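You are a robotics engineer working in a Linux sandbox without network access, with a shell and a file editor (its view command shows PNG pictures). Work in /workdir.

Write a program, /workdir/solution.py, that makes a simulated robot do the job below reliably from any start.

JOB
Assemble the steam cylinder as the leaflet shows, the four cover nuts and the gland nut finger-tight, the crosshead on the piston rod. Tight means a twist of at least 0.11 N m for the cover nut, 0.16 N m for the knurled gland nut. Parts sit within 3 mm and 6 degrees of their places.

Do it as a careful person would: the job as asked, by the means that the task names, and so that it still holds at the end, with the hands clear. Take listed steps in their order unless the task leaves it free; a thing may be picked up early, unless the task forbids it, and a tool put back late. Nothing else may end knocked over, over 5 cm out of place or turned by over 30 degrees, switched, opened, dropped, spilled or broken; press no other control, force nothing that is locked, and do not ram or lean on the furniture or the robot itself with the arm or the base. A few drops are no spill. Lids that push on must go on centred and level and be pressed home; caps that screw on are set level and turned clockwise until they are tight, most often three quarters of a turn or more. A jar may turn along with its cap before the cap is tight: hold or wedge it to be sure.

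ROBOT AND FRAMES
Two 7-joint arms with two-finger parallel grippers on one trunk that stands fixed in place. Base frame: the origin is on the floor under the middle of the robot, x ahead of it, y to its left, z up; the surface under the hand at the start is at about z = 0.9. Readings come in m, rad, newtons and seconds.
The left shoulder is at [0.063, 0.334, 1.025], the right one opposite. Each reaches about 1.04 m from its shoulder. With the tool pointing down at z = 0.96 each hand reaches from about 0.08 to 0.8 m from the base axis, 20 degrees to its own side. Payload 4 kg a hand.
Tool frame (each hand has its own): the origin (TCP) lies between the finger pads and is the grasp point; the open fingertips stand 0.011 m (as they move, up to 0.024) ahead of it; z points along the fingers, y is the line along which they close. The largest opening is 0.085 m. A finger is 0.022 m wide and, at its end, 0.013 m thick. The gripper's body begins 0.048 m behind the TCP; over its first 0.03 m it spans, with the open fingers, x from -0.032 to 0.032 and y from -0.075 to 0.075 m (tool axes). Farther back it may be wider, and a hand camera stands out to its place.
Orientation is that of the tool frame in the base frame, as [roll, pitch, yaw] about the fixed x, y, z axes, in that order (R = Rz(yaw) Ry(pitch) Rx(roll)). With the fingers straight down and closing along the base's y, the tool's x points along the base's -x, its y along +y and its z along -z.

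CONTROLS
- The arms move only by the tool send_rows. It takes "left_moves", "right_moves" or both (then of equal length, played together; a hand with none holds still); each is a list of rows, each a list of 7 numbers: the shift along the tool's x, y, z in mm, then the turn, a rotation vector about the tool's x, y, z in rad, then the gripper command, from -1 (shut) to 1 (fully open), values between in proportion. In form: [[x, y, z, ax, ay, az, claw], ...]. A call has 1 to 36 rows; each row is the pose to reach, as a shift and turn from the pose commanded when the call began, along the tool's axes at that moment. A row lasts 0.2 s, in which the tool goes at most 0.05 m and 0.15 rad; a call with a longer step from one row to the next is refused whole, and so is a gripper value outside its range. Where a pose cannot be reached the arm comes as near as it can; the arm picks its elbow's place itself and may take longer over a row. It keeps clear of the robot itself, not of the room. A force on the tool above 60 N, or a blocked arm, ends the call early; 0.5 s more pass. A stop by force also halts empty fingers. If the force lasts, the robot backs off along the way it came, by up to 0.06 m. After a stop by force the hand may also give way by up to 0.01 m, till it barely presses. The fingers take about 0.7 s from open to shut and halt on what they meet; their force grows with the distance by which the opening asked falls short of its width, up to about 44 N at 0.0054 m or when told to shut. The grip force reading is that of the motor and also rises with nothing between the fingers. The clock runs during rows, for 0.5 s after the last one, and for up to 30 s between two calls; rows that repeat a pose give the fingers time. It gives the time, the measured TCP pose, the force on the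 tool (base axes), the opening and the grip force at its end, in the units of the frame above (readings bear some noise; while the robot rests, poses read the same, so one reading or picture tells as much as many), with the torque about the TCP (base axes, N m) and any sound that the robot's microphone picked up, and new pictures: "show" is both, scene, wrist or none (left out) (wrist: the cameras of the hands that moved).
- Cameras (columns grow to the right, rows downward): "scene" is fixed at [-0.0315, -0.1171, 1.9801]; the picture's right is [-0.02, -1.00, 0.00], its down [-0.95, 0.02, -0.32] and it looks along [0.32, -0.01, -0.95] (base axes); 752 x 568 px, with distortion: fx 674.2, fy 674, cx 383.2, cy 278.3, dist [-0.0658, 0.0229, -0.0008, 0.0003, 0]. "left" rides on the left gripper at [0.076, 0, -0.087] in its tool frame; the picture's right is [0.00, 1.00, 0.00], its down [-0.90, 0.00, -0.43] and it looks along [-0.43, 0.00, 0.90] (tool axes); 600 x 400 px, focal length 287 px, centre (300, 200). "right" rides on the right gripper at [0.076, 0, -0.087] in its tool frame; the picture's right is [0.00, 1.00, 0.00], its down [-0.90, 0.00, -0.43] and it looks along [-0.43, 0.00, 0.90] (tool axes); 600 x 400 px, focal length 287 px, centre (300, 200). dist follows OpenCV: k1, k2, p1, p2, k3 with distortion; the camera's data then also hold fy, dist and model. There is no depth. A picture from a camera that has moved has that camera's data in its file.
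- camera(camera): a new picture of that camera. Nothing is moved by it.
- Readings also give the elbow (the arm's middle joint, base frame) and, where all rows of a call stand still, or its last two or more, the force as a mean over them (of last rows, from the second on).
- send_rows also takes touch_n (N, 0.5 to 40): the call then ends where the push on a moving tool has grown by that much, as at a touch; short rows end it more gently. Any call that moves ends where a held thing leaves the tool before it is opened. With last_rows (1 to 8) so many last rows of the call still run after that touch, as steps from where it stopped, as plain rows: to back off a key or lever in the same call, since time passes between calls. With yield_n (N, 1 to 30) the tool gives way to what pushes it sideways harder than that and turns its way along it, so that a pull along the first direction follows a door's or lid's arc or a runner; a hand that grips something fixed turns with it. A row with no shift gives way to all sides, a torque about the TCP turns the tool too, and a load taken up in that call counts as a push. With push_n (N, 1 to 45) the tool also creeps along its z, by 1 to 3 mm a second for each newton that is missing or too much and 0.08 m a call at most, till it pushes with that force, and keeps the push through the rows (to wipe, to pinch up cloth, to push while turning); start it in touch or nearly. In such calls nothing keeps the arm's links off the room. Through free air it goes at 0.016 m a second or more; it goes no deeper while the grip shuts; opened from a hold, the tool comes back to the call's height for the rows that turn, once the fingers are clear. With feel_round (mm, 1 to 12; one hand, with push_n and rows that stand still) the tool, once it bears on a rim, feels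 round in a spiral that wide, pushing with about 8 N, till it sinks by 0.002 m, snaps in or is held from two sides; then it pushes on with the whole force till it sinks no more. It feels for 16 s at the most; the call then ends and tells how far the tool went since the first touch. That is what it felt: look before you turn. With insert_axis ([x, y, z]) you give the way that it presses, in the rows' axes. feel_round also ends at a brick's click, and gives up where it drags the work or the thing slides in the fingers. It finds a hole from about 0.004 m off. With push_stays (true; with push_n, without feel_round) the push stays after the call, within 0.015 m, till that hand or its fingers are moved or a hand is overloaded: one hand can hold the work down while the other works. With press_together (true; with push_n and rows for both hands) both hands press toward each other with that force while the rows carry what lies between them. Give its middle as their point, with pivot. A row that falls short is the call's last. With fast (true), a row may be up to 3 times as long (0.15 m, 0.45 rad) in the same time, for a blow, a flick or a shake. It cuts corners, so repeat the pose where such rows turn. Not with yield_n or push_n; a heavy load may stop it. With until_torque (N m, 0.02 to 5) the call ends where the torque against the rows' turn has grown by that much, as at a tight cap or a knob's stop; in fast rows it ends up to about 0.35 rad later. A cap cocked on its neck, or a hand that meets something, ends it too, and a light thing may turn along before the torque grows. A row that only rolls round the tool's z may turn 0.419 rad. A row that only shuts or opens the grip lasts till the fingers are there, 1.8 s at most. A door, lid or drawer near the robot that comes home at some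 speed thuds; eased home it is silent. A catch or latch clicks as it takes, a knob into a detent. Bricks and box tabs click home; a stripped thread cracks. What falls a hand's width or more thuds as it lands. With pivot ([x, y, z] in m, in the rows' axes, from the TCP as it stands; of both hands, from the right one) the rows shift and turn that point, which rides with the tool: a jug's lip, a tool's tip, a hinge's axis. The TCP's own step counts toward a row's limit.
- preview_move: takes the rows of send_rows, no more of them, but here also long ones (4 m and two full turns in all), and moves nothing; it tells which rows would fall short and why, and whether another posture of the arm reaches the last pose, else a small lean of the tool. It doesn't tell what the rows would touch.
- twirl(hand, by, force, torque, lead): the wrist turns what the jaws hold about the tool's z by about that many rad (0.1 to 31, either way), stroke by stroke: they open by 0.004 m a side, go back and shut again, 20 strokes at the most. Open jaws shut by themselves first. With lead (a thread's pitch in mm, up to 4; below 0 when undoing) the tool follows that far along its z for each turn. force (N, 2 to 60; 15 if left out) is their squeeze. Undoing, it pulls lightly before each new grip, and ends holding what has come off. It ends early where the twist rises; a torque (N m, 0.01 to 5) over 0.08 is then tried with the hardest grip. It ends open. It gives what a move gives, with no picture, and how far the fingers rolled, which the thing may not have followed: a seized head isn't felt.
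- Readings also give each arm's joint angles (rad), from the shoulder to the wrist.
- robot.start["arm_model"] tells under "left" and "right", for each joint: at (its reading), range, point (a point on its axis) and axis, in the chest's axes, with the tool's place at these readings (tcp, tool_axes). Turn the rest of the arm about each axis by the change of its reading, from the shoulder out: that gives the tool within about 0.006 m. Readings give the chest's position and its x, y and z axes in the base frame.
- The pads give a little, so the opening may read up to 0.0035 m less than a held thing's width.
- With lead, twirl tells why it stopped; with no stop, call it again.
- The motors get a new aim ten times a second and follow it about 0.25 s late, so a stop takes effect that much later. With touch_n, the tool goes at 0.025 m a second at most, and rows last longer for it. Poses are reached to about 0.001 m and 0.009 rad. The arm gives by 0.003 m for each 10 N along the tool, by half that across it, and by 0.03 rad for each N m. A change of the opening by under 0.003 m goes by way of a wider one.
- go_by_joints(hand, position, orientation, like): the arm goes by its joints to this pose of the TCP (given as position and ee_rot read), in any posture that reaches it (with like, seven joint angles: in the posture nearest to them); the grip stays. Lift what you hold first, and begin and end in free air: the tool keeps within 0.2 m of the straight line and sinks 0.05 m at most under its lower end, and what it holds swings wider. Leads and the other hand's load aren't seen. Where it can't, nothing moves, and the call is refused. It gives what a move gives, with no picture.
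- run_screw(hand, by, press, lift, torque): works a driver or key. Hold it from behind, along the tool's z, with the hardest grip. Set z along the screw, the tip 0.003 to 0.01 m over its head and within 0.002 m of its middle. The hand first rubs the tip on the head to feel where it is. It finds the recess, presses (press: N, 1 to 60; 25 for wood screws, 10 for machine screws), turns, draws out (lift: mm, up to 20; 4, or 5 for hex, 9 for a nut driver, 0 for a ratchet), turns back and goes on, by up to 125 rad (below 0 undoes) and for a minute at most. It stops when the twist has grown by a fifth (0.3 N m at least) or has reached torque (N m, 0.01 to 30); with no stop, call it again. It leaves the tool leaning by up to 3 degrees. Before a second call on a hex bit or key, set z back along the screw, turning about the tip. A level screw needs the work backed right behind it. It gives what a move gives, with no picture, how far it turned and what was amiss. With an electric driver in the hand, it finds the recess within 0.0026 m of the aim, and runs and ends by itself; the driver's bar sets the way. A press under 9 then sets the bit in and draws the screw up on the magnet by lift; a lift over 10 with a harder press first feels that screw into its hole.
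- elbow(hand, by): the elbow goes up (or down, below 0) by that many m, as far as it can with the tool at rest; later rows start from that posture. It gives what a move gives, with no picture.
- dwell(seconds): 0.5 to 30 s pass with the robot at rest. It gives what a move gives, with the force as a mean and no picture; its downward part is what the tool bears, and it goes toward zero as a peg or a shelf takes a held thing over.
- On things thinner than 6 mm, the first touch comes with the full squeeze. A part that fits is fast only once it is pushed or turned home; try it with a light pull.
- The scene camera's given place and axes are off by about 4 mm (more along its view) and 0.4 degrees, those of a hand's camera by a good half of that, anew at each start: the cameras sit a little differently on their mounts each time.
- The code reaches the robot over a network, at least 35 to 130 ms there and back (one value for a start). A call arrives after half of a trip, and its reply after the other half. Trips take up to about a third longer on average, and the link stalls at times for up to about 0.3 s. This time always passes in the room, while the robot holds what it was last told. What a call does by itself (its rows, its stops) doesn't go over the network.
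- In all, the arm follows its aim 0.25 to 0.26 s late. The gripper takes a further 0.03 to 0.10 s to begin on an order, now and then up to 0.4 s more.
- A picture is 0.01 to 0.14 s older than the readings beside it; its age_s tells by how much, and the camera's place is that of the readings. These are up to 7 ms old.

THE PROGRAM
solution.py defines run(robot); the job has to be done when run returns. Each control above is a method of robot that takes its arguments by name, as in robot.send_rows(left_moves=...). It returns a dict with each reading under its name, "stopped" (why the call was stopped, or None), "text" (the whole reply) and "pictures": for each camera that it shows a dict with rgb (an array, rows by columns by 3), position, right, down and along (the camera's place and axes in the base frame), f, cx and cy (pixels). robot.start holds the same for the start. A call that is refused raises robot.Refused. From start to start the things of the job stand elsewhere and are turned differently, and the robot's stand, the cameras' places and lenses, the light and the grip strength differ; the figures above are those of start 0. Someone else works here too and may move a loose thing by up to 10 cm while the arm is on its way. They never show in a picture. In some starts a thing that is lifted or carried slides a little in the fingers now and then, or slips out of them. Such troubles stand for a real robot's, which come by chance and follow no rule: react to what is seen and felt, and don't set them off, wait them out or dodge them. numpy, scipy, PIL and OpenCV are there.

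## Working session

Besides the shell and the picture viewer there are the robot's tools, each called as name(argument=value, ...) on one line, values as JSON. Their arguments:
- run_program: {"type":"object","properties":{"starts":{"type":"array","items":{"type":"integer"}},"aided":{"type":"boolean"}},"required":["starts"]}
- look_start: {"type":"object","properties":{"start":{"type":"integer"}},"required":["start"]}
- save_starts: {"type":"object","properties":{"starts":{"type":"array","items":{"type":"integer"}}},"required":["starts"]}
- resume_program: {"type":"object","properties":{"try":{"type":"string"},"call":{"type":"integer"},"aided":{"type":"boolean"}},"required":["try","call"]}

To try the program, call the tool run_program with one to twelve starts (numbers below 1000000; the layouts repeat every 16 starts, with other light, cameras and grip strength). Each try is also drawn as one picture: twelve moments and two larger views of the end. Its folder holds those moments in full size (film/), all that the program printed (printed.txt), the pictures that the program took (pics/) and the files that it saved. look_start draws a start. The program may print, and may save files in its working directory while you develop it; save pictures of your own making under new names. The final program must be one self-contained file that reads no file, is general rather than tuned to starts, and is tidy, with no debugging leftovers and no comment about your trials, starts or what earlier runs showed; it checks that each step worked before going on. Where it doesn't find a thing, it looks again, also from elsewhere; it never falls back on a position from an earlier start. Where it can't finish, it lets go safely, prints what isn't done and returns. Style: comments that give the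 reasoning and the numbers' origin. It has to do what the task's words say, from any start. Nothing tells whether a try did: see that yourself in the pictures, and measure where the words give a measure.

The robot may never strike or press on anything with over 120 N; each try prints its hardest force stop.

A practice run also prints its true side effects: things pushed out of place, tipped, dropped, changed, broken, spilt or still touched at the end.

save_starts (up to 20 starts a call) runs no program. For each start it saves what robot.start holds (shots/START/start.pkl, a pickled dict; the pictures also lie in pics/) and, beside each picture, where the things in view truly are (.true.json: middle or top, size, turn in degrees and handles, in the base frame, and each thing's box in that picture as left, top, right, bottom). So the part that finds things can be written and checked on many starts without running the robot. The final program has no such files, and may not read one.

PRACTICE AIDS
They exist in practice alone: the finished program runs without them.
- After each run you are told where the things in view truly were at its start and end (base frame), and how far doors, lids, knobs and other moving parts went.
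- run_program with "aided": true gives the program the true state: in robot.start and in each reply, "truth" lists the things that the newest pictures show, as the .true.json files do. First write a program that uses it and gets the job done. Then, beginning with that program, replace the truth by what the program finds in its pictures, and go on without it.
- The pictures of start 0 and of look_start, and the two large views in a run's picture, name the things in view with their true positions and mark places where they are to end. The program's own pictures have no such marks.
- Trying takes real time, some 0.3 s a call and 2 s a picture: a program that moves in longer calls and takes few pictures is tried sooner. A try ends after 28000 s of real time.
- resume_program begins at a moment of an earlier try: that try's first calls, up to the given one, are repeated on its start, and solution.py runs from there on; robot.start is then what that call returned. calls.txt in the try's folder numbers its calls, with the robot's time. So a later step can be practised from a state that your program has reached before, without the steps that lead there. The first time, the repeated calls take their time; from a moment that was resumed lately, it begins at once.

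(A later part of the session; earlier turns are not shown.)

run_program(starts=[0,2,4,6,7,9,11,12,13,15], aided=true)

```text
start 0: the program ran to its end; ended at 683 s after 405 calls; force stops 0; side effects: none; picture: runs/020_start0/film.png
truly, at the start (base frame, m): piston with rod middle [0.52, -0.01, 0.972], turned 79.0 degrees; copper gasket middle [0.308, 0.263, 0.915], turned -93.0 degrees; back cover middle [0.509, 0.263, 0.922], turned 39.0 degrees; neck bush middle [0.303, -0.117, 0.912], turned 125.0 degrees; packing ring middle [0.529, 0.057, 0.904], turned 37.0 degrees; packing ring middle [0.423, 0.0, 0.911], turned 14.0 degrees; crosshead middle [0.36, -0.299, 0.927], turned -66.0 degrees; cover nut middle [0.28, 0.039, 0.904], turned 175.0 degrees; cover nut middle [0.287, -0.216, 0.912], turned -142.0 degrees; cover nut middle [0.276, -0.452, 0.904], turned 173.0 degrees; cover nut middle [0.269, 0.114, 0.904], turned 29.0 degrees; knurled gland nut middle [0.335, -0.395, 0.908], turned 69.0 degrees; cylinder leaflet middle [0.502, -0.28, 1.033], turned -90.0 degrees; ink pad middle [0.686, -0.09, 0.908], turned -90.0 degrees; job card middle [0.686, 0.08, 0.9], turned -84.0 degrees; steel parts dish middle [0.726, 0.25, 0.921], turned -90.0 degrees
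truly, at the end (base frame, m): piston with rod middle [0.406, 0.08, 0.994], turned 92.0 degrees; copper gasket middle [0.406, 0.08, 1.001], turned -90.0 degrees; back cover middle [0.405, 0.08, 1.02], turned 0.0 degrees; neck bush middle [0.303, -0.117, 0.912], turned 125.0 degrees; packing ring middle [0.529, 0.057, 0.904], turned 37.0 degrees; packing ring middle [0.245, -0.001, 0.904], turned 114.0 degrees; crosshead middle [0.36, -0.299, 0.927], turned -66.0 degrees; cover nut middle [0.441, 0.115, 1.017], turned 45.0 degrees; cover nut middle [0.287, -0.216, 0.912], turned -142.0 degrees; cover nut middle [0.276, -0.452, 0.904], turned 173.0 degrees; cover nut middle [0.269, 0.114, 0.904], turned 29.0 degrees; knurled gland nut middle [0.335, -0.395, 0.908], turned 69.0 degrees; vice jaw middle [0.211, 0.52, 0.97], slid to 0.0 (shut 0.0, open 0.08); vice screw bar middle [0.136, 0.52, 0.946], turned to 0.0 degrees (shut 0.0, open 200.0); chip brush middle [0.386, -0.66, 0.908], turned 5.0 degrees
truly, parts that move: vice jaw slides from 0 (shut) to 80 (open) mm: 0 at the start, 0 to 0 on the way, 0 at the end; vice screw bar turns from 0 (shut) to 200 (open) degrees: 0 at the start, 0 to 0 on the way, 0 at the end; second fitting bench drawer slides from 0 (shut) to 445 (open) mm: 0 at the start, 0 to 0 on the way, 0 at the end; left fitting bench drawer slides from 0 (shut) to 445 (open) mm: 0 at the start, 0 to 0 on the way, 0 at the end
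[133] done: gasket
[166] done: piston
[179] trying again: the packing ring is not where it was
[247] done: room round the cylinder
[305] done: back cover
[678] giving up: the cover nut does not sit in its place. Not done: cover nut 1, cover nut 2, cover nut 3, cover nut 4, second pass, neck bush, packing ring 1, packing ring 2, gland nut, crosshead

start 2: the program ran to its end; ended at 94 s after 47 calls; force stops 0; side effects: none; picture: runs/020_start2/film.png
truly, at the start (base frame, m): piston with rod middle [0.489, 0.339, 0.972], turned -61.0 degrees; copper gasket middle [0.261, 0.41, 0.915], turned -90.0 degrees; back cover middle [0.472, 0.594, 0.922], turned -6.0 degrees; packing ring middle [0.209, 0.218, 0.904], turned 24.0 degrees; packing ring middle [0.321, -0.151, 0.904], turned 133.0 degrees; crosshead middle [0.338, 0.048, 0.926], turned -1.0 degrees; cover nut middle [0.207, 0.138, 0.904], turned 96.0 degrees; cover nut middle [0.264, -0.083, 0.912], turned 154.0 degrees; cover nut middle [0.369, 0.149, 0.909], turned -84.0 degrees; cylinder leaflet middle [0.456, -0.132, 1.033], turned -91.0 degrees; rubber stamp middle [0.636, -0.07, 0.939], turned -90.0 degrees; ink pad middle [0.636, 0.06, 0.908], turned -90.0 degrees; pipe wrench middle [0.803, -0.07, 1.241], turned -161.0 degrees; steel parts dish middle [0.676, 0.4, 0.921], turned -90.0 degrees; job card middle [0.636, 0.23, 0.9], turned -84.0 degrees; second fitting bench drawer middle [0.368, -0.073, 0.777], slid to 0.0 (shut 0.0, open 0.445)
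truly, at the end (base frame, m): piston with rod middle [0.489, 0.339, 0.972], turned -61.0 degrees; copper gasket middle [0.261, 0.41, 0.915], turned -90.0 degrees; back cover middle [0.472, 0.594, 0.922], turned -6.0 degrees; neck bush middle [0.305, -0.206, 0.904], turned -103.0 degrees; packing ring middle [0.209, 0.218, 0.904], turned 24.0 degrees; packing ring middle [0.321, -0.151, 0.904], turned 133.0 degrees; crosshead middle [0.338, 0.048, 0.926], turned -1.0 degrees; cover nut middle [0.207, 0.138, 0.904], turned 96.0 degrees; cover nut middle [0.264, -0.083, 0.912], turned 154.0 degrees; cover nut middle [0.369, 0.149, 0.909], turned -84.0 degrees; cover nut middle [0.204, -0.274, 0.904], turned 114.0 degrees; knurled gland nut middle [0.251, -0.181, 0.908], turned -94.0 degrees; vice screw bar middle [0.086, 0.67, 0.946], turned to 0.0 degrees (shut 0.0, open 200.0); chip brush middle [0.336, -0.51, 0.908], turned 5.0 degrees; safety goggles middle [0.286, -0.77, 0.937], turned -80.0 degrees; bench grinder wheels middle [0.536, -0.77, 1.025], turned to 0.0 degrees (shut 0.0, open 180.0)
truly, parts that move: second fitting bench drawer slides from 0 (shut) to 445 (open) mm: 0 at the start, 0 to 0 on the way, 0 at the end; vice jaw slides from 0 (shut) to 80 (open) mm: 0 at the start, 0 to 0 on the way, 0 at the end; bench grinder wheels turns from 0 (shut) to 180 (open) degrees: 0 at the start, 0 to 0 on the way, 0 at the end; vice screw bar turns from 0 (shut) to 200 (open) degrees: 0 at the start, 0 to 0 on the way, 0 at the end
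[87] giving up: the leaflet does not look as it should. Not done: gasket, piston, room round the cylinder, back cover, cover nut 1, cover nut 2, cover nut 3, cover nut 4, second pass, neck bush, packing ring 1, packing ring 2, gland nut, crosshead

start 4: the program ran to its end; ended at 1298 s after 1046 calls; force stops 0; side effects: none; picture: runs/020_start4/film.png
truly, at the start (base frame, m): piston with rod middle [0.581, 0.219, 0.972], turned -134.0 degrees; copper gasket middle [0.311, 0.31, 0.915], turned -90.0 degrees; back cover middle [0.495, 0.417, 0.922], turned 144.0 degrees; neck bush middle [0.411, 0.262, 0.904], turned -63.0 degrees; packing ring middle [0.428, 0.02, 0.904], turned -156.0 degrees; packing ring middle [0.34, -0.291, 0.904], turned -12.0 degrees; crosshead middle [0.349, -0.22, 0.935], turned 61.0 degrees; cover nut middle [0.496, 0.235, 0.904], turned -168.0 degrees; cover nut middle [0.533, 0.107, 0.904], turned 172.0 degrees; cover nut middle [0.374, -0.149, 0.904], turned -129.0 degrees; cover nut middle [0.25, 0.03, 0.904], turned 10.0 degrees; knurled gland nut middle [0.279, -0.329, 0.908], turned 87.0 degrees; cylinder leaflet middle [0.502, -0.23, 1.033], turned -90.0 degrees; second fitting bench drawer middle [0.417, -0.173, 0.777], slid to 0.0 (shut 0.0, open 0.445); vice jaw middle [0.211, 0.57, 0.97], slid to 0.0 (shut 0.0, open 0.08); left fitting bench drawer middle [0.418, 0.381, 0.777], slid to 0.0 (shut 0.0, open 0.445)
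truly, at the end (base frame, m): piston with rod middle [0.406, 0.13, 0.995], turned -170.0 degrees; copper gasket middle [0.405, 0.13, 1.001], turned -90.0 degrees; back cover middle [0.405, 0.13, 1.02], turned 90.0 degrees; neck bush middle [0.411, 0.262, 0.904], turned -63.0 degrees; packing ring middle [0.249, 0.09, 0.904], turned -172.0 degrees; packing ring middle [0.34, -0.291, 0.904], turned -12.0 degrees; crosshead middle [0.349, -0.22, 0.935], turned 61.0 degrees; cover nut middle [0.496, 0.235, 0.904], turned -168.0 degrees; cover nut middle [0.441, 0.165, 1.017], turned -70.0 degrees; cover nut middle [0.374, -0.149, 0.904], turned -129.0 degrees; cover nut middle [0.25, 0.03, 0.904], turned 10.0 degrees; knurled gland nut middle [0.279, -0.329, 0.908], turned 87.0 degrees; vice jaw middle [0.211, 0.57, 0.97], slid to 0.0 (shut 0.0, open 0.08); chip brush middle [0.386, -0.61, 0.908], turned 5.0 degrees; safety goggles middle [0.336, -0.87, 0.937], turned -80.0 degrees
truly, parts that move: second fitting bench drawer slides from 0 (shut) to 445 (open) mm: 0 at the start, 0 to 0 on the way, 0 at the end; vice jaw slides from 0 (shut) to 80 (open) mm: 0 at the start, 0 to 0 on the way, 0 at the end; left fitting bench drawer slides from 0 (shut) to 445 (open) mm: 0 at the start, 0 to 0 on the way, 0 at the end; vice screw bar turns from 0 (shut) to 200 (open) degrees: 0 at the start, 0 to 0 on the way, 0 at the end
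[134] done: gasket
[167] done: piston
[193] done: room round the cylinder
[236] done: back cover
[1294] giving up: a cover nut turns without coming tight. Not done: cover nut 1, cover nut 2, cover nut 3, cover nut 4, second pass, neck bush, packing ring 1, packing ring 2, gland nut, crosshead

start 6: the program ran to its end; ended at 459 s after 248 calls; force stops 0; side effects: none; picture: runs/020_start6/film.png
truly, at the start (base frame, m): piston with rod middle [0.469, 0.219, 0.972], turned 120.0 degrees; copper gasket middle [0.261, 0.31, 0.915], turned -90.0 degrees; back cover middle [0.474, 0.381, 0.922], turned -13.0 degrees; neck bush middle [0.204, 0.058, 0.904], turned 138.0 degrees; packing ring middle [0.231, 0.207, 0.904], turned -102.0 degrees; packing ring middle [0.297, -0.317, 0.904], turned 102.0 degrees; crosshead middle [0.303, -0.248, 0.927], turned 86.0 degrees; cover nut middle [0.245, -0.164, 0.912], turned 145.0 degrees; cover nut middle [0.353, 0.056, 0.914], turned -125.0 degrees; cover nut middle [0.21, 0.143, 0.904], turned 81.0 degrees; cover nut middle [0.291, -0.388, 0.904], turned -132.0 degrees; knurled gland nut middle [0.204, -0.288, 0.908], turned 102.0 degrees; cylinder leaflet middle [0.452, -0.23, 1.033], turned -90.0 degrees; ink pad middle [0.636, -0.04, 0.908], turned -90.0 degrees; rubber stamp middle [0.636, -0.17, 0.939], turned -90.0 degrees; job card middle [0.636, 0.13, 0.9], turned -84.0 degrees
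truly, at the end (base frame, m): piston with rod middle [0.356, 0.13, 0.995], turned 96.0 degrees; copper gasket middle [0.356, 0.13, 1.001], turned -90.0 degrees; back cover middle [0.357, 0.129, 1.02], turned -90.0 degrees; neck bush middle [0.204, 0.058, 0.904], turned 138.0 degrees; packing ring middle [0.231, 0.207, 0.904], turned -102.0 degrees; packing ring middle [0.297, -0.317, 0.904], turned 102.0 degrees; crosshead middle [0.303, -0.248, 0.927], turned 86.0 degrees; cover nut middle [0.245, -0.164, 0.912], turned 145.0 degrees; cover nut middle [0.391, 0.165, 1.017], turned 66.0 degrees; cover nut middle [0.21, 0.143, 0.904], turned 81.0 degrees; cover nut middle [0.291, -0.388, 0.904], turned -132.0 degrees; knurled gland nut middle [0.204, -0.288, 0.908], turned 102.0 degrees; vice jaw middle [0.161, 0.57, 0.97], slid to 0.0 (shut 0.0, open 0.08); vice screw bar middle [0.086, 0.57, 0.946], turned to 0.0 degrees (shut 0.0, open 200.0); chip brush middle [0.336, -0.61, 0.908], turned 5.0 degrees; safety goggles middle [0.286, -0.87, 0.937], turned -80.0 degrees
truly, parts that move: vice jaw slides from 0 (shut) to 80 (open) mm: 0 at the start, 0 to 0 on the way, 0 at the end; vice screw bar turns from 0 (shut) to 200 (open) degrees: 0 at the start, 0 to 0 on the way, 0 at the end
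[137] done: gasket
[166] done: piston
[193] done: room round the cylinder
[234] done: back cover
[455] giving up: a cover nut turns without coming tight. Not done: cover nut 1, cover nut 2, cover nut 3, cover nut 4, second pass, neck bush, packing ring 1, packing ring 2, gland nut, crosshead

start 7: the program ran to its end; ended at 1962 s after 1462 calls; force stops 0; side effects: none; picture: runs/020_start7/film.png
truly, at the start (base frame, m): piston with rod middle [0.533, 0.244, 0.972], turned -40.0 degrees; copper gasket middle [0.302, 0.358, 0.915], turned -86.0 degrees; back cover middle [0.478, 0.39, 0.922], turned 5.0 degrees; neck bush middle [0.43, 0.107, 0.914], turned -158.0 degrees; packing ring middle [0.259, 0.223, 0.904], turned -67.0 degrees; packing ring middle [0.359, -0.035, 0.912], turned -162.0 degrees; crosshead middle [0.334, -0.144, 0.935], turned -90.0 degrees; cover nut middle [0.272, 0.169, 0.904], turned -138.0 degrees; cover nut middle [0.381, 0.072, 0.904], turned -116.0 degrees; cover nut middle [0.304, -0.045, 0.912], turned -105.0 degrees; cover nut middle [0.287, -0.005, 0.912], turned -120.0 degrees; knurled gland nut middle [0.305, -0.311, 0.908], turned -164.0 degrees; cylinder leaflet middle [0.502, -0.18, 1.033], turned -90.0 degrees; second fitting bench drawer middle [0.418, -0.123, 0.777], slid to 0.0 (shut 0.0, open 0.445)
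truly, at the end (base frame, m): back cover middle [0.405, 0.179, 1.02], turned 0.0 degrees; crosshead middle [0.406, 0.179, 1.078], turned -90.0 degrees; cover nut middle [0.441, 0.215, 1.017], turned 108.0 degrees; cover nut middle [0.371, 0.145, 1.017], turned -75.0 degrees; cover nut middle [0.441, 0.145, 1.017], turned -102.0 degrees; cover nut middle [0.371, 0.215, 1.017], turned 133.0 degrees; knurled gland nut middle [0.405, 0.179, 1.041], turned 52.0 degrees; vice jaw middle [0.211, 0.62, 0.97], slid to 0.0 (shut 0.0, open 0.08); vice screw bar middle [0.136, 0.62, 0.946], turned to 0.0 degrees (shut 0.0, open 200.0); chip brush middle [0.386, -0.56, 0.908], turned 5.0 degrees; safety goggles middle [0.336, -0.82, 0.937], turned -80.0 degrees
truly, parts that move: second fitting bench drawer slides from 0 (shut) to 445 (open) mm: 0 at the start, 0 to 0 on the way, 0 at the end; left fitting bench drawer slides from 0 (shut) to 445 (open) mm: 0 at the start, 0 to 0 on the way, 0 at the end; vice jaw slides from 0 (shut) to 80 (open) mm: 0 at the start, 0 to 0 on the way, 0 at the end; vice screw bar turns from 0 (shut) to 200 (open) degrees: 0 at the start, 0 to 0 on the way, 0 at the end; third fitting bench drawer slides from 0 (shut) to 445 (open) mm: 0 at the start, 0 to 0 on the way, 0 at the end
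[137] done: gasket
[168] done: piston
[226] done: room round the cylinder
[269] done: back cover
[463] done: cover nut 1
[946] done: cover nut 2
[1177] done: cover nut 3
[1369] done: cover nut 4
[1636] done: second pass
[1675] done: neck bush
[1706] done: packing ring 1
[1735] done: packing ring 2
[1918] done: gland nut
[1954] done: crosshead

start 9: the program ran to its end; ended at 1120 s after 662 calls; force stops 0; side effects: none; picture: runs/020_start9/film.png
truly, at the start (base frame, m): piston with rod middle [0.502, 0.422, 0.972], turned -122.0 degrees; copper gasket middle [0.356, 0.407, 0.915], turned -89.0 degrees; back cover middle [0.585, 0.571, 0.922], turned 110.0 degrees; neck bush middle [0.345, 0.206, 0.904], turned -48.0 degrees; packing ring middle [0.412, 0.074, 0.912], turned 50.0 degrees; packing ring middle [0.58, 0.18, 0.904], turned 5.0 degrees; crosshead middle [0.338, 0.146, 0.927], turned 162.0 degrees; cover nut middle [0.447, 0.302, 0.914], turned -157.0 degrees; cover nut middle [0.421, -0.004, 0.908], turned 42.0 degrees; cover nut middle [0.475, 0.117, 0.904], turned 64.0 degrees; cover nut middle [0.422, -0.079, 0.904], turned 174.0 degrees; knurled gland nut middle [0.338, -0.188, 0.908], turned -73.0 degrees; cylinder leaflet middle [0.552, -0.13, 1.033], turned -90.0 degrees; vice jaw middle [0.261, 0.67, 0.97], slid to 0.0 (shut 0.0, open 0.08); ink pad middle [0.736, 0.06, 0.908], turned -90.0 degrees; rubber stamp middle [0.736, -0.07, 0.939], turned -90.0 degrees
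truly, at the end (base frame, m): piston with rod middle [0.456, 0.23, 0.995], turned -153.0 degrees; copper gasket middle [0.456, 0.23, 1.001], turned -179.0 degrees; back cover middle [0.455, 0.23, 1.02], turned 90.0 degrees; neck bush middle [0.326, 0.289, 0.904], turned -48.0 degrees; packing ring middle [0.412, 0.074, 0.912], turned 50.0 degrees; crosshead middle [0.338, 0.146, 0.927], turned 162.0 degrees; cover nut middle [0.421, 0.265, 1.017], turned 79.0 degrees; cover nut middle [0.421, 0.195, 1.017], turned 174.0 degrees; cover nut middle [0.491, 0.265, 1.017], turned -9.0 degrees; cover nut middle [0.422, -0.079, 0.904], turned 174.0 degrees; knurled gland nut middle [0.338, -0.188, 0.908], turned -73.0 degrees; vice jaw middle [0.261, 0.67, 0.97], slid to 0.0 (shut 0.0, open 0.08); vice screw bar middle [0.186, 0.67, 0.946], turned to 0.0 degrees (shut 0.0, open 200.0); safety goggles middle [0.386, -0.77, 0.937], turned -80.0 degrees; chip brush middle [0.436, -0.51, 0.908], turned 5.0 degrees
truly, parts that move: vice jaw slides from 0 (shut) to 80 (open) mm: 0 at the start, 0 to 0 on the way, 0 at the end; left fitting bench drawer slides from 0 (shut) to 445 (open) mm: 0 at the start, 0 to 0 on the way, 0 at the end; second fitting bench drawer slides from 0 (shut) to 445 (open) mm: 0 at the start, 0 to 0 on the way, 0 at the end; vice screw bar turns from 0 (shut) to 200 (open) degrees: 0 at the start, 0 to 0 on the way, 0 at the end
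[173] done: gasket
[207] done: piston
[248] trying again: the neck bush has shifted or tipped in the fingers
[304] done: room round the cylinder
[366] done: back cover
[384] trying again: the left arm was stopped on its way: stopped in row 15 (left hand): the held thing left the tool; the commanded pose is now the measured one
[628] done: cover nut 1
[667] trying again: the cover nut has shifted or tipped in the fingers
[901] done: cover nut 2
[1116] giving up: the cover nut does not sit in its place. Not done: cover nut 3, cover nut 4, second pass, neck bush, packing ring 1, packing ring 2, gland nut, crosshead

start 11: the program ran to its end; ended at 536 s after 189 calls; force stops 0; side effects: none; picture: runs/020_start11/film.png
truly, at the start (base frame, m): piston with rod middle [0.537, 0.268, 0.972], turned 158.0 degrees; copper gasket middle [0.257, 0.41, 0.915], turned -88.0 degrees; back cover middle [0.414, 0.459, 0.922], turned -166.0 degrees; neck bush middle [0.388, 0.159, 0.914], turned -105.0 degrees; packing ring middle [0.247, 0.284, 0.904], turned 134.0 degrees; packing ring middle [0.464, 0.291, 0.904], turned -169.0 degrees; crosshead middle [0.251, -0.179, 0.927], turned -82.0 degrees; cover nut middle [0.434, 0.111, 0.904], turned -131.0 degrees; cover nut middle [0.229, -0.13, 0.909], turned -9.0 degrees; cover nut middle [0.445, 0.167, 0.904], turned -101.0 degrees; cover nut middle [0.223, 0.151, 0.904], turned 53.0 degrees; knurled gland nut middle [0.232, -0.299, 0.908], turned -150.0 degrees; cylinder leaflet middle [0.452, -0.13, 1.033], turned -90.0 degrees; rubber stamp middle [0.636, -0.07, 0.939], turned -90.0 degrees; ink pad middle [0.636, 0.06, 0.908], turned -90.0 degrees; vice jaw middle [0.161, 0.67, 0.97],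 slid to 0.0 (shut 0.0, open 0.08)
truly, at the end (base frame, m): piston with rod middle [0.356, 0.23, 0.995], turned 128.0 degrees; copper gasket middle [0.356, 0.23, 1.001], turned -180.0 degrees; back cover middle [0.414, 0.459, 0.922], turned -166.0 degrees; neck bush middle [0.388, 0.159, 0.914], turned -105.0 degrees; packing ring middle [0.247, 0.284, 0.904], turned 134.0 degrees; packing ring middle [0.464, 0.291, 0.904], turned -169.0 degrees; crosshead middle [0.251, -0.179, 0.927], turned -82.0 degrees; cover nut middle [0.196, 0.201, 0.904], turned -150.0 degrees; cover nut middle [0.229, -0.13, 0.909], turned -9.0 degrees; cover nut middle [0.194, -0.201, 0.904], turned -119.0 degrees; cover nut middle [0.223, 0.151, 0.904], turned 53.0 degrees; knurled gland nut middle [0.232, -0.299, 0.908], turned -150.0 degrees; vice jaw middle [0.161, 0.67, 0.97], slid to 0.0 (shut 0.0, open 0.08); chip brush middle [0.336, -0.51, 0.908], turned 5.0 degrees; safety goggles middle [0.286, -0.77, 0.937], turned -80.0 degrees; bench grinder wheels middle [0.536, -0.77, 1.025], turned to 0.0 degrees (shut 0.0, open 180.0)
truly, parts that move: vice jaw slides from 0 (shut) to 80 (open) mm: 0 at the start, 0 to 0 on the way, 0 at the end; bench grinder wheels turns from 0 (shut) to 180 (open) degrees: 0 at the start, 0 to 0 on the way, 0 at the end; vice screw bar turns from 0 (shut) to 200 (open) degrees: 0 at the start, 0 to 0 on the way, 0 at the end
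[147] done: gasket
[181] done: piston
[237] trying again: the neck bush lies where the fingers cannot get at it
[279] trying again: the neck bush lies where the fingers cannot get at it
[323] trying again: the neck bush lies where the fingers cannot get at it
[357] trying again: the neck bush lies where the fingers cannot get at it
[392] trying again: the neck bush lies where the fingers cannot get at it
[436] trying again: the neck bush lies where the fingers cannot get at it
[475] trying again: the neck bush lies where the fingers cannot get at it
[512] trying again: the neck bush lies where the fingers cannot get at it
[512] giving up: the neck bush lies where the fingers cannot get at it. Not done: room round the cylinder, back cover, cover nut 1, cover nut 2, cover nut 3, cover nut 4, second pass, neck bush, packing ring 1, packing ring 2, gland nut, crosshead

start 12: the program ran to its end; ended at 883 s after 654 calls; force stops 0; side effects: none; picture: runs/020_start12/film.png
truly, at the start (base frame, m): piston with rod middle [0.608, 0.169, 0.972], turned 16.0 degrees; copper gasket middle [0.361, 0.36, 0.915], turned -90.0 degrees; back cover middle [0.551, 0.463, 0.922], turned 144.0 degrees; neck bush middle [0.402, -0.243, 0.904], turned 4.0 degrees; packing ring middle [0.308, 0.188, 0.904], turned -95.0 degrees; packing ring middle [0.392, 0.085, 0.904], turned -105.0 degrees; crosshead middle [0.414, -0.311, 0.927], turned -110.0 degrees; cover nut middle [0.339, -0.343, 0.904], turned 50.0 degrees; cover nut middle [0.518, 0.142, 0.914], turned -173.0 degrees; cover nut middle [0.333, 0.136, 0.904], turned 122.0 degrees; cover nut middle [0.62, 0.102, 0.904], turned 84.0 degrees; knurled gland nut middle [0.33, -0.24, 0.908],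 turned 39.0 degrees; cylinder leaflet middle [0.552, -0.18, 1.033], turned -90.0 degrees; second fitting bench drawer middle [0.468, -0.123, 0.777], slid to 0.0 (shut 0.0, open 0.445); chip brush middle [0.436, -0.56, 0.908], turned 5.0 degrees
truly, at the end (base frame, m): piston with rod middle [0.456, 0.18, 0.995], turned -22.0 degrees; copper gasket middle [0.457, 0.18, 1.001], turned -90.0 degrees; back cover middle [0.456, 0.181, 1.02], turned 90.0 degrees; neck bush middle [0.402, -0.243, 0.904], turned 4.0 degrees; packing ring middle [0.308, 0.188, 0.904], turned -95.0 degrees; packing ring middle [0.296, 0.249, 0.904], turned -90.0 degrees; crosshead middle [0.414, -0.311, 0.927], turned -110.0 degrees; cover nut middle [0.339, -0.343, 0.904], turned 50.0 degrees; cover nut middle [0.491, 0.215, 1.017], turned -17.0 degrees; cover nut middle [0.62, 0.102, 0.904], turned 84.0 degrees; knurled gland nut middle [0.33, -0.24, 0.908], turned 39.0 degrees; vice jaw middle [0.261, 0.62, 0.97], slid to 0.0 (shut 0.0, open 0.08); vice screw bar middle [0.186, 0.62, 0.946], turned to 0.0 degrees (shut 0.0, open 200.0); chip brush middle [0.436, -0.56, 0.908], turned 5.0 degrees; safety goggles middle [0.386, -0.82, 0.937], turned -80.0 degrees
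truly, parts that move: second fitting bench drawer slides from 0 (shut) to 445 (open) mm: 0 at the start, 0 to 0 on the way, 0 at the end; vice jaw slides from 0 (shut) to 80 (open) mm: 0 at the start, 0 to 0 on the way, 0 at the end; left fitting bench drawer slides from 0 (shut) to 445 (open) mm: 0 at the start, 0 to 0 on the way, 0 at the end; vice screw bar turns from 0 (shut) to 200 (open) degrees: 0 at the start, 0 to 0 on the way, 0 at the end
[127] done: gasket
[160] done: piston
[215] done: room round the cylinder
[226] trying again: the back cover is not where it was
[294] done: back cover
[879] giving up: the cover nut does not sit in its place. Not done: cover nut 1, cover nut 2, cover nut 3, cover nut 4, second pass, neck bush, packing ring 1, packing ring 2, gland nut, crosshead

start 13: the program ran to its end; ended at 431 s after 149 calls; force stops 0; side effects: none; picture: runs/020_start13/film.png
truly, at the start (base frame, m): piston with rod middle [0.544, 0.007, 0.972], turned 99.0 degrees; copper gasket middle [0.311, 0.21, 0.915], turned -90.0 degrees; back cover middle [0.52, 0.341, 0.922], turned -129.0 degrees; neck bush middle [0.525, 0.103, 0.904], turned 15.0 degrees; packing ring middle [0.294, 0.079, 0.904], turned 85.0 degrees; packing ring middle [0.267, -0.033, 0.904], turned -32.0 degrees; crosshead middle [0.312, -0.447, 0.927], turned 14.0 degrees; cover nut middle [0.468, -0.051, 0.909], turned -70.0 degrees; cover nut middle [0.309, -0.236, 0.912], turned 14.0 degrees; cover nut middle [0.313, -0.323, 0.912], turned 91.0 degrees; knurled gland nut middle [0.318, -0.378, 0.908], turned 6.0 degrees; cylinder leaflet middle [0.502, -0.33, 1.033], turned -90.0 degrees; job card middle [0.686, 0.03, 0.9], turned -84.0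 degrees; ink pad middle [0.686, -0.14, 0.908], turned -90.0 degrees; ear defenders middle [0.846, 0.01, 1.318], turned 90.0 degrees; steel parts dish middle [0.726, 0.2, 0.921], turned -90.0 degrees
truly, at the end (base frame, m): piston with rod middle [0.406, 0.03, 0.995], turned 91.0 degrees; copper gasket middle [0.406, 0.03, 1.001], turned -90.0 degrees; back cover middle [0.52, 0.341, 0.922], turned -129.0 degrees; neck bush middle [0.525, 0.103, 0.904], turned 15.0 degrees; packing ring middle [0.294, 0.079, 0.904], turned 85.0 degrees; packing ring middle [0.267, -0.033, 0.904], turned -32.0 degrees; crosshead middle [0.312, -0.447, 0.927], turned 14.0 degrees; cover nut middle [0.468, -0.051, 0.909], turned -70.0 degrees; cover nut middle [0.441, 0.097, 0.914], turned -92.0 degrees; cover nut middle [0.309, -0.236, 0.912], turned 14.0 degrees; cover nut middle [0.313, -0.323, 0.912], turned 91.0 degrees; knurled gland nut middle [0.318, -0.378, 0.908], turned 6.0 degrees; vice jaw middle [0.211, 0.47, 0.97], slid to 0.0 (shut 0.0, open 0.08); chip brush middle [0.386, -0.71, 0.908], turned 5.0 degrees; cylinder leaflet middle [0.502, -0.33, 1.033], turned -90.0 degrees
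truly, parts that move: vice jaw slides from 0 (shut) to 80 (open) mm: 0 at the start, 0 to 0 on the way, 0 at the end; vice screw bar turns from 0 (shut) to 200 (open) degrees: 0 at the start, 0 to 0 on the way, 0 at the end; second fitting bench drawer slides from 0 (shut) to 445 (open) mm: 0 at the start, 0 to 0 on the way, 0 at the end
[133] done: gasket
[165] done: piston
[165] trying again: the cover nut lies where the fingers cannot get at it
[196] trying again: the cover nut lies where the fingers cannot get at it
[236] trying again: the cover nut lies where the fingers cannot get at it
[274] trying again: the cover nut lies where the fingers cannot get at it
[310] trying again: the cover nut lies where the fingers cannot get at it
[342] trying again: the cover nut lies where the fingers cannot get at it
[374] trying again: the cover nut lies where the fingers cannot get at it
[409] trying again: the cover nut lies where the fingers cannot get at it
[409] giving up: the cover nut lies where the fingers cannot get at it. Not done: room round the cylinder, back cover, cover nut 1, cover nut 2, cover nut 3, cover nut 4, second pass, neck bush, packing ring 1, packing ring 2, gland nut, crosshead

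start 15: the program ran to its end; ended at 1598 s after 1270 calls; force stops 0; side effects: none; picture: runs/020_start15/film.png
truly, at the start (base frame, m): piston with rod middle [0.381, 0.333, 0.972], turned 175.0 degrees; copper gasket middle [0.361, 0.21, 0.915], turned -90.0 degrees; back cover middle [0.529, 0.262, 0.922], turned -135.0 degrees; neck bush middle [0.484, -0.073, 0.904], turned -145.0 degrees; packing ring middle [0.346, 0.052, 0.904], turned -38.0 degrees; packing ring middle [0.608, -0.067, 0.904], turned -101.0 degrees; crosshead middle [0.379, -0.364, 0.913], turned 11.0 degrees; cover nut middle [0.621, 0.065, 0.904], turned 134.0 degrees; cover nut middle [0.393, -0.415, 0.904], turned -37.0 degrees; cover nut middle [0.299, -0.032, 0.904], turned -176.0 degrees; cover nut middle [0.339, -0.03, 0.904], turned -55.0 degrees; knurled gland nut middle [0.315, -0.46, 0.908], turned 149.0 degrees; cylinder leaflet middle [0.552, -0.33, 1.033], turned -90.0 degrees; vice jaw middle [0.261, 0.47, 0.97], slid to 0.0 (shut 0.0, open 0.08); left fitting bench drawer middle [0.468, 0.281, 0.777], slid to 0.0 (shut 0.0, open 0.445)
truly, at the end (base frame, m): piston with rod middle [0.456, 0.03, 0.995], turned 121.0 degrees; copper gasket middle [0.456, 0.03, 1.001], turned -91.0 degrees; back cover middle [0.455, 0.03, 1.02], turned 180.0 degrees; neck bush middle [0.325, 0.09, 0.904], turned -137.0 degrees; packing ring middle [0.295, 0.031, 0.904], turned -38.0 degrees; packing ring middle [0.608, -0.067, 0.904], turned -101.0 degrees; crosshead middle [0.379, -0.364, 0.913], turned 11.0 degrees; cover nut middle [0.621, 0.065, 0.904], turned 134.0 degrees; cover nut middle [0.393, -0.415, 0.904], turned -37.0 degrees; cover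 nut middle [0.421, -0.005, 1.017], turned -123.0 degrees; cover nut middle [0.491, 0.065, 1.017], turned 177.0 degrees; knurled gland nut middle [0.315, -0.46, 0.908], turned 149.0 degrees; chip brush middle [0.436, -0.71, 0.908], turned 5.0 degrees
truly, parts that move: vice jaw slides from 0 (shut) to 80 (open) mm: 0 at the start, 0 to 0 on the way, 0 at the end; left fitting bench drawer slides from 0 (shut) to 445 (open) mm: 0 at the start, 0 to 0 on the way, 0 at the end; vice screw bar turns from 0 (shut) to 200 (open) degrees: 0 at the start, 0 to 0 on the way, 0 at the end; second fitting bench drawer slides from 0 (shut) to 445 (open) mm: 0 at the start, 0 to 0 on the way, 0 at the end
[140] done: gasket
[176] done: piston
[230] done: room round the cylinder
[270] done: back cover
[554] done: cover nut 1
[1593] giving up: a cover nut turns without coming tight. Not done: cover nut 2, cover nut 3, cover nut 4, second pass, neck bush, packing ring 1, packing ring 2, gland nut, crosshead
```

```bash
cd /workdir; sort -k2 -n v/mem.txt | tail -1; grep -E "stroke|tight|seated|SOUND" runs/020_start7/log.txt | grep -v "True tq" | awk '{ if ($2=="tight") printf "%s:%s(w%s) ", $3, $5, $(NF-4); else print "\n" $0 }' | cut -c1-520 | head -70
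```

```text
14:08:37 2029 1957 8.69

[137] seated gasket 0.79 [-0.1  1.1 -0.3] 0.36 true-est [0.4 2.2 0.1] tilt 0 dyaw 0 z 1.0

[269] seated back cover 0.62 [-0.6 -0.6 -0.4] 0.16 true-est [-0.6  0.2  0. ] tilt 0 dyaw 0 z 0.998

[428] stroke 18 False tq 0.10 F [ 1.1 -1.  -0.5] w 17.60 g 14.20 roll -1.89
0:0.18(w17.60) 1:0.19(w17.60) 2:0.15(w17.60) 3:0.18(w17.60) 
[463] seated cover nut 0.70 [0.1 0.3 0.6] 2.11 true-est [0.  0.9 0.4] tilt 0 dyaw -19 z 1.013

[618] stroke 18 False tq 0.02 F [ 0.2  0.  -0.6] w 18.30 g 15.80 roll -0.96
0:0.16(w18.30) 1:0.14(w18.30) 2:0.20(w18.30) 3:0.12(w18.80) 4:0.17(w18.80) 5:0.19(w18.80) 6:0.11(w19.30) 7:0.14(w19.30) 8:0.16(w19.30) 9:0.16(w19.30) 10:0.11(w19.60) 11:0.15(w19.60) 12:0.11(w19.60) 13:0.13(w19.60) 14:0.02(w19.60) 15:0.05(w19.60) 16:0.07(w19.60) 17:0.03(w19.00) 18:0.03(w19.00) 19:-0.01(w19.00) 
[710] stroke 19 False tq 0.08 F [-0.2 -0.9 -0.7] w 18.00 g 14.70 roll -1.94
0:0.19(w17.80) 1:0.17(w17.80) 2:0.17(w18.40) 3:0.23(w18.40) 4:0.23(w18.90) 5:0.20(w18.90) 6:0.14(w18.90) 7:0.21(w19.10) 8:0.16(w19.10) 9:0.17(w19.10) 10:0.14(w19.80) 11:0.08(w19.80) 12:0.12(w19.80) 13:0.10(w19.80) 14:0.10(w19.80) 15:0.07(w19.80) 16:0.09(w19.80) 17:-0.01(w19.80) 18:0.03(w19.30) 19:0.01(w19.30) 
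[802] stroke 20 False tq 0.09 F [ 1.1  0.  -0.3] w 18.00 g 14.80 roll -1.84
0:0.28(w18.10) 1:0.20(w18.40) 2:0.21(w18.40) 3:0.21(w18.80) 4:0.21(w18.80) 5:0.23(w18.80) 6:0.20(w19.30) 7:0.21(w19.30) 8:0.15(w19.30) 9:0.18(w19.70) 10:0.13(w19.70) 11:0.14(w19.70) 12:0.12(w19.70) 13:0.09(w19.70) 14:0.07(w19.70) 15:0.03(w19.70) 16:0.07(w19.70) 17:0.04(w19.30) 18:-0.03(w19.30) 19:-0.02(w19.30) 
[901] stroke 21 False tq 0.09 F [ 0.8 -0.6 -0.2] w 18.20 g 14.20 roll -1.76
0:0.26(w18.40) 1:0.23(w18.40) 2:0.27(w18.40) 
[940] seated cover nut 0.47 [-0.2 -0.2  0.8] 3.78 true-est [0.8 1.6 0.4] tilt 0 dyaw -29 z 1.013

[943] seated cover nut 0.47 [-0.1 -0.1  0.7] 2.45 true-est [0.8 1.6 0.4] tilt 0 dyaw -29 z 1.013

[946] seated cover nut 0.51 [ 0.  -0.1  0.5] 1.93 true-est [0.8 1.6 0.4] tilt 0 dyaw -29 z 1.013

[1117] stroke 18 False tq 0.11 F [ 1.3  2.2 -0.6] w 17.60 g 16.20 roll -0.30
0:0.12(w17.40) 1:0.17(w17.40) 2:0.23(w17.40) 3:0.20(w17.40) 4:0.15(w17.40) 5:0.23(w17.60) 6:0.30(w17.60) 
[1169] seated cover nut 0.45 [0.2 0.6 0.4] 3.04 true-est [0.7 0.9 0.4] tilt 0 dyaw -28 z 1.013

[1173] seated cover nut 0.49 [0.3 0.7 0.3] 3.65 true-est [0.7 0.9 0.4] tilt 0 dyaw -28 z 1.013

[1177] seated cover nut 0.55 [0.1 0.3 0.3] 1.27 true-est [0.7 0.9 0.4] tilt 0 dyaw -28 z 1.013

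[1324] stroke 18 False tq 0.10 F [-0.1  1.3  0.9] w 17.60 g 15.30 roll -0.42
0:0.20(w17.70) 1:0.18(w17.70) 2:0.24(w17.30) 3:0.19(w17.30) 4:0.24(w17.70) 
[1369] seated cover nut 0.68 [ 0.1 -0.1  0.7] 3.32 true-est [0.1 1.6 0.4] tilt 0 dyaw -25 z 1.013
0:0.23(w17.60) 1:0.20(w16.90) 2:0.23(w16.90) 3:0.28(w17.70) 4:0.27(w17.70) 0:0.19(w18.80) 1:0.17(w18.80) 2:0.15(w19.30) 3:0.18(w19.30) 4:0.15(w19.30) 5:0.14(w19.30) 6:0.14(w19.50) 7:0.13(w19.50) 8:0.12(w19.50) 9:0.14(w19.50) 10:0.09(w19.50) 11:0.04(w19.50) 12:0.04(w19.50) 13:-0.02(w19.20) 14:-0.02(w19.20) 15:-0.04(w19.20) 16:-0.04(w19.00) 17:-0.03(w19.00) 18:-0.09(w18.40) 19:-0.10(w18.40) 0:0.20(w17.60) 1:0.24(w18.20) 2:0.20(w18.20) 3:0.20(w18.30) 4:0.20(w18.30) 5:0.18(w19.00) 6:0.17(w19.00) 7:0.22(w19.00) 8:0.24(w
[1867] stroke 5 False tq -0.15 F [-0.5  1.3 -0.3] w 44.50 g 9.40 roll -1.40
0:0.23(w44.80) 1:0.23(w44.80) 2:0.24(w44.80) 3:0.26(w44.40) 4:0.25(w44.40) 5:0.26(w44.40) 6:0.30(w44.40) 
[1918] seated gland nut 0.82 [-0.7 -0.6 -0.4] 0.25 true-est [-0.6  0.2  0.8] tilt 0 dyaw 0 z 1.033

[1954] seated crosshead 0.76 [-0.3 -0.7 -0. ] 0.17 true-est [0.4 0.3 0.3] tilt 0 dyaw 0 z 1.051
```

```bash
cd /workdir; grep -E "stroke|tight|seated|SOUND" runs/020_start6/log.txt | awk '{ if ($2=="tight") printf "%s:%s(w%s) ", $3, $5, $(NF-4); else print "\n" $0 }' | grep . | cut -c1-520 | head -50;  grep -h SOUND runs/020_*/log.txt | cut -c1-200 | head
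```

```text
[137] seated gasket 0.77 [ 0.1  0.7 -0.1] 0.97 true-est [-0.6 -0.3 -0.1] tilt 0 dyaw 0 z 1.0
[234] seated back cover 0.66 [ 1.  -0.5  0. ] 0.19 true-est [ 0.4 -1.3 -0.2] tilt 0 dyaw 0 z 0.998
[266] stroke 0 True tq 0.03 F [-2.1 -2.9  0.7] w 16.90 g 5.10 roll -0.20
[272] stroke 1 True tq 0.04 F [-1.  -3.1  0.4] w 16.60 g 5.10 roll -0.20
[279] stroke 2 True tq 0.04 F [-0.8 -0.1  2. ] w 16.90 g 4.50 roll -0.19
[285] stroke 3 True tq 0.07 F [-1.4 -1.6  1.4] w 16.90 g 4.80 roll -0.20
[291] stroke 4 True tq 0.00 F [-2.3 -1.   0.3] w 16.90 g 4.60 roll -0.19
[298] stroke 5 True tq -0.01 F [-2.  -1.3 -0.8] w 17.30 g 4.40 roll -0.20
[304] stroke 6 True tq 0.00 F [-2.7 -2.2 -0.9] w 16.70 g 4.70 roll -0.20
[311] stroke 7 True tq 0.03 F [-2.9 -1.9  0.6] w 16.80 g 6.00 roll -0.20
[318] stroke 8 True tq -0.01 F [-1.6 -2.1  1. ] w 17.00 g 6.20 roll -0.19
[324] stroke 9 True tq 0.03 F [-0.3 -0.3  2.8] w 16.90 g 6.80 roll -0.20
[332] stroke 10 True tq -0.02 F [-1.1 -2.1  1.6] w 16.90 g 6.30 roll -0.19
[338] stroke 11 True tq 0.04 F [-2.2 -2.4  1.3] w 16.50 g 6.10 roll -0.19
[344] stroke 12 True tq 0.02 F [-2.  -1.4  1.6] w 16.90 g 5.90 roll -0.19
[351] stroke 13 True tq -0.02 F [-2.1 -2.2  0.2] w 17.00 g 6.40 roll -0.19
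[357] stroke 14 True tq -0.04 F [-2.3 -2.2  0.1] w 16.90 g 6.60 roll -0.19
[363] stroke 15 True tq 0.03 F [-1.7 -2.7  1.1] w 16.60 g 7.10 roll -0.20
[370] stroke 16 True tq 0.01 F [-0.8 -0.3  2.3] w 16.70 g 6.20 roll -0.20
[376] stroke 17 True tq 0.09 F [-1.4  0.3  0.7] w 17.20 g 6.40 roll -0.20
[383] stroke 18 True tq -0.08 F [ 1.3 -2.5  2.3] w 17.50 g 7.40 roll -0.20
[391] stroke 19 True tq -0.02 F [0.7 0.2 2.9] w 17.80 g 9.50 roll -0.20
[398] stroke 20 True tq -0.03 F [-0.4 -2.4  2.6] w 18.00 g 8.50 roll -0.19
[405] stroke 21 True tq -0.07 F [-0.5 -0.1  2.4] w 17.60 g 9.20 roll -0.20
[413] stroke 22 True tq -0.06 F [ 0.4 -0.5  2.2] w 18.10 g 9.90 roll -0.20
[420] stroke 23 True tq -0.05 F [ 0.1 -1.2  1.9] w 17.90 g 8.50 roll -0.19
[428] stroke 24 True tq 0.00 F [ 0.9 -2.6  0.9] w 17.90 g 8.60 roll -0.19
[435] stroke 25 True tq -0.06 F [ 0.2 -3.5  1.6] w 18.10 g 9.00 roll -0.19
[442] stroke 26 True tq -0.03 F [ 0.1 -1.8  4.1] w 18.40 g 8.20 roll -0.19
[450] stroke 27 True tq -0.02 F [ 0.8 -2.2  1.8] w 18.20 g 8.60 roll -0.18
[384]    SOUND 184 ['heard: thud']
```

```bash
cd /workdir; for s in 0 4 9 12 15; do echo "== $s light $(grep 'stroke 3 ' runs/020_start$s/log.txt | head -1 | awk '{print $(NF-4),$(NF-2)}') hard $(grep ' tight ' runs/020_start$s/log.txt | head -1 | awk '{print $(NF-2)}')"; grep -E "stroke|tight|seated cover nut" runs/020_start$s/log.txt | grep -v "True tq" | awk '{ if ($2=="tight") {if ($3<14) printf "%s/%.1f ", $5, $(NF-4)} else print "\n" $0 }' | grep . | cut -c1-200 | head -11; done; grep ' tight ' runs/020_start7/log.txt | head -1;  grep 'stroke 3 ' runs/020_start7/log.txt | head -1
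```

```text
== 0 light 16.90 12.90 hard 43.30
[450] stroke 12 False tq -0.01 F [ 1.  -0.5  0.4] w 16.70 g 15.70 roll -1.21
0.01/16.9 0.03/16.9 0.05/16.9 0.05/16.9 0.05/16.9 -0.01/16.9 0.05/16.9 0.03/16.9 0.06/16.9 0.07/16.9 0.02/16.9 0.05/16.9 0.06/16.9 0.06/16.9 
[586] stroke 18 False tq -0.13 F [ 1.  -0.1  0.2] w 17.10 g 17.00 roll -2.18
0.10/16.7 0.10/16.7 0.09/16.7 0.07/16.7 0.14/17.2 0.17/17.2 0.18/17.2 0.24/17.2 0.25/17.2 0.24/17.2 0.30/17.2 0.27/16.8 
[665] seated cover nut 0.49 [-0.4 -0.3  0.5] 5.10 true-est [-0.4  1.   0.4] tilt 0 dyaw -30 z 1.013
[674] seated cover nut 0.48 [ 0.1 -0.3  0.8] 4.28 true-est [-0.4  1.   0.4] tilt 0 dyaw -30 z 1.013
[678] seated cover nut 0.49 [-0.3 -0.1  0.8] 3.31 true-est [-0.4  1.   0.4] tilt 0 dyaw -30 z 1.013
== 4 light 16.90 6.00 hard 32.30
[406] stroke 19 False tq 0.12 F [ 0.3 -1.  -0.1] w 18.50 g 12.80 roll -1.94
0.10/17.8 0.13/17.8 0.18/17.8 0.18/17.8 0.16/17.8 0.22/18.3 0.19/18.3 0.18/18.9 0.21/18.9 0.17/18.9 0.15/19.2 0.16/19.2 0.15/19.2 0.17/19.6 
[504] stroke 20 False tq 0.09 F [-0.2 -0.3 -0.5] w 18.30 g 13.90 roll -1.65
0.17/18.6 0.16/18.6 0.19/18.6 0.19/19.2 0.20/19.2 0.19/19.2 0.17/19.2 0.15/19.3 0.13/19.3 0.13/19.3 0.14/19.3 0.04/19.3 0.12/19.3 0.02/19.3 
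[601] stroke 21 False tq 0.03 F [ 0.1 -0.4 -0.2] w 18.50 g 13.70 roll -1.58
0.17/18.7 0.22/18.7 0.22/19.2 0.15/19.2 0.17/19.2 0.17/19.2 0.15/19.2 0.12/19.2 0.12/19.2 0.09/19.2 0.08/19.2 0.03/19.2 0.01/19.2 0.01/19.2 
[700] stroke 22 False tq 0.04 F [-0.8 -1.8  0. ] w 18.90 g 14.30 roll -1.57
0.15/18.7 0.12/19.2 0.15/19.2 0.16/19.2 0.13/19.2 0.12/19.5 0.13/19.5 0.13/19.5 0.06/19.5 0.03/19.5 0.08/19.5 0.02/19.5 -0.02/19.2 -0.06/19.2 
[797] stroke 23 False tq -0.01 F [-1.2 -0.2 -0.1] w 19.20 g 14.50 roll -1.51
0.18/19.3 0.17/19.3 0.17/19.3 0.17/19.7 0.13/19.7 0.15/19.7 0.09/19.7 0.07/19.7 0.04/19.7 0.08/19.7 0.01/19.3 0.00/19.3 -0.01/19.3 -0.04/19.0 
[898] stroke 24 False tq 0.09 F [-0.3 -1.1 -0.3] w 18.50 g 14.80 roll -0.61
== 9 light 16.60 10.80 hard 37.70
[568] stroke 18 False tq 0.15 F [ 0.   2.  -0.3] w 17.60 g 16.90 roll -1.75
0.17/17.2 0.17/17.2 0.17/17.2 0.18/17.2 0.21/17.2 0.23/18.0 0.28/18.0 
[620] seated cover nut 0.55 [-0.1 -0.5  0.7] 6.60 true-est [-1.2  0.4  0.5] tilt 0 dyaw -24 z 1.013
[628] seated cover nut 0.53 [0.  0.  1.1] 3.54 true-est [-1.2  0.4  0.5] tilt 0 dyaw -24 z 1.013
[838] stroke 18 False tq 0.10 F [-0.4  2.   0.6] w 17.70 g 19.00 roll -1.98
0.19/16.8 0.18/16.8 0.20/16.8 0.17/16.8 0.18/16.8 0.29/17.9 
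[894] seated cover nut 0.44 [-0.1  0.5  0.5] 5.11 true-est [-0.5  1.1  0.6] tilt 0 dyaw -21 z 1.013
[898] seated cover nut 0.49 [-0.1  0.2  0.6] 4.74 true-est [-0.5  1.1  0.6] tilt 0 dyaw -21 z 1.013
[901] seated cover nut 0.54 [0.2 0.  0.6] 1.99 true-est [-0.5  1.1  0.6] tilt 0 dyaw -21 z 1.013
[1057] stroke 18 False tq 0.15 F [1.7 1.2 0.9] w 17.60 g 16.70 roll -0.13
0.19/17.3 0.19/17.3 0.19/17.3 0.16/17.3 0.31/17.3 
== 12 light 17.00 6.30 hard 30.40
[462] stroke 18 False tq 0.03 F [1.1 0.1 0.6] w 18.20 g 12.10 roll -1.84
0.09/17.9 0.07/17.9 0.11/17.9 0.14/17.9 0.15/17.9 0.17/17.9 0.18/17.9 0.20/18.5 0.20/18.5 0.17/18.6 0.18/18.6 0.15/18.6 0.17/18.9 0.19/18.9 
[553] stroke 19 False tq 0.01 F [0.2 0.2 0. ] w 18.40 g 15.40 roll -1.48
0.23/18.6 0.15/18.6 0.16/18.6 0.15/19.5 0.15/19.5 0.16/19.5 0.17/19.5 0.13/19.5 0.13/19.5 0.13/19.5 0.11/19.5 0.07/19.5 0.06/19.5 0.01/19.5 
[650] stroke 21 False tq 0.05 F [-0.2 -1.2 -0.2] w 18.30 g 15.40 roll -1.46
0.22/18.4 0.23/18.7 0.23/18.7 0.19/19.3 0.15/19.3 0.15/19.3 0.15/19.3 0.15/19.5 0.13/19.5 0.10/19.5 0.07/19.5 0.09/19.5 0.07/19.5 0.06/19.5 
[744] stroke 22 False tq 0.10 F [-0.5  0.7  0.4] w 17.20 g 12.00 roll -1.58
0.25/17.8 0.23/17.8 0.23/17.7 0.22/18.2 0.23/18.7 0.18/18.7 0.22/18.6 0.21/18.6 0.21/18.6 0.19/19.1 0.22/19.1 0.17/19.1 0.18/19.5 0.14/19.5 
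[838] stroke 23 False tq 0.06 F [-0.7  1.2  0.6] w 17.00 g 12.80 roll -1.50
0.29/17.6 
[866] seated cover nut 0.47 [-0.5 -0.3  0.3] 4.89 true-est [-0.7  0.8  0.6] tilt 0 dyaw 28 z 1.013
== 15 light 16.90 6.60 hard 33.30
[424] stroke 18 False tq 0.03 F [ 0.7 -0.9  1. ] w 18.90 g 14.10 roll -0.95
0.07/19.0 0.10/19.0 0.08/19.0 0.12/19.2 0.14/19.2 0.09/19.2 0.14/19.2 0.08/19.7 0.07/19.7 0.08/19.7 0.09/19.7 0.07/19.7 0.06/19.7 0.03/19.7 
[524] stroke 19 False tq 0.13 F [-0.8  0.5  0.3] w 17.60 g 12.30 roll -0.98
0.24/17.9 
[554] seated cover nut 0.72 [0.2 0.  0.4] 1.06 true-est [-0.   0.6  0.2] tilt 0 dyaw -19 z 1.013
[712] stroke 19 False tq 0.08 F [-0.3  0.8 -0.9] w 18.50 g 13.40 roll -2.23
0.10/18.4 0.11/18.4 0.14/18.4 0.13/19.1 0.15/19.1 0.15/19.1 0.09/19.3 0.15/19.3 0.14/19.3 0.15/19.3 0.13/19.5 0.08/19.5 0.08/19.5 0.09/19.5 
[810] stroke 20 False tq 0.05 F [ 0.2 -0.5  0.2] w 18.70 g 14.40 roll -2.05
0.15/19.2 0.15/19.2 0.11/19.2 0.14/19.2 0.14/19.2 0.16/19.2 0.12/19.9 0.11/19.9 0.10/19.9 0.08/19.9 0.05/19.9 0.04/19.9 0.02/19.9 -0.02/19.0 
[908] stroke 21 False tq 0.08 F [-0.1  0.7  0.1] w 19.00 g 15.00 roll -2.06
0.16/19.1 0.12/19.1 0.13/19.1 0.13/19.1 0.13/19.1 0.15/19.1 0.13/19.7 0.07/19.7 0.09/19.7 0.09/19.7 0.07/19.7 0.05/19.7 0.03/19.7 0.01/19.1 
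[437] tight 0 0.00 0.18 tq 0.17 F [ 4.1  0.2 -0.4] w 17.60 g 32.60 roll -1.85
[333] stroke 3 True tq 0.00 F [-1.5  2.6  0.4] w 16.80 g 9.30 roll -0.03
```

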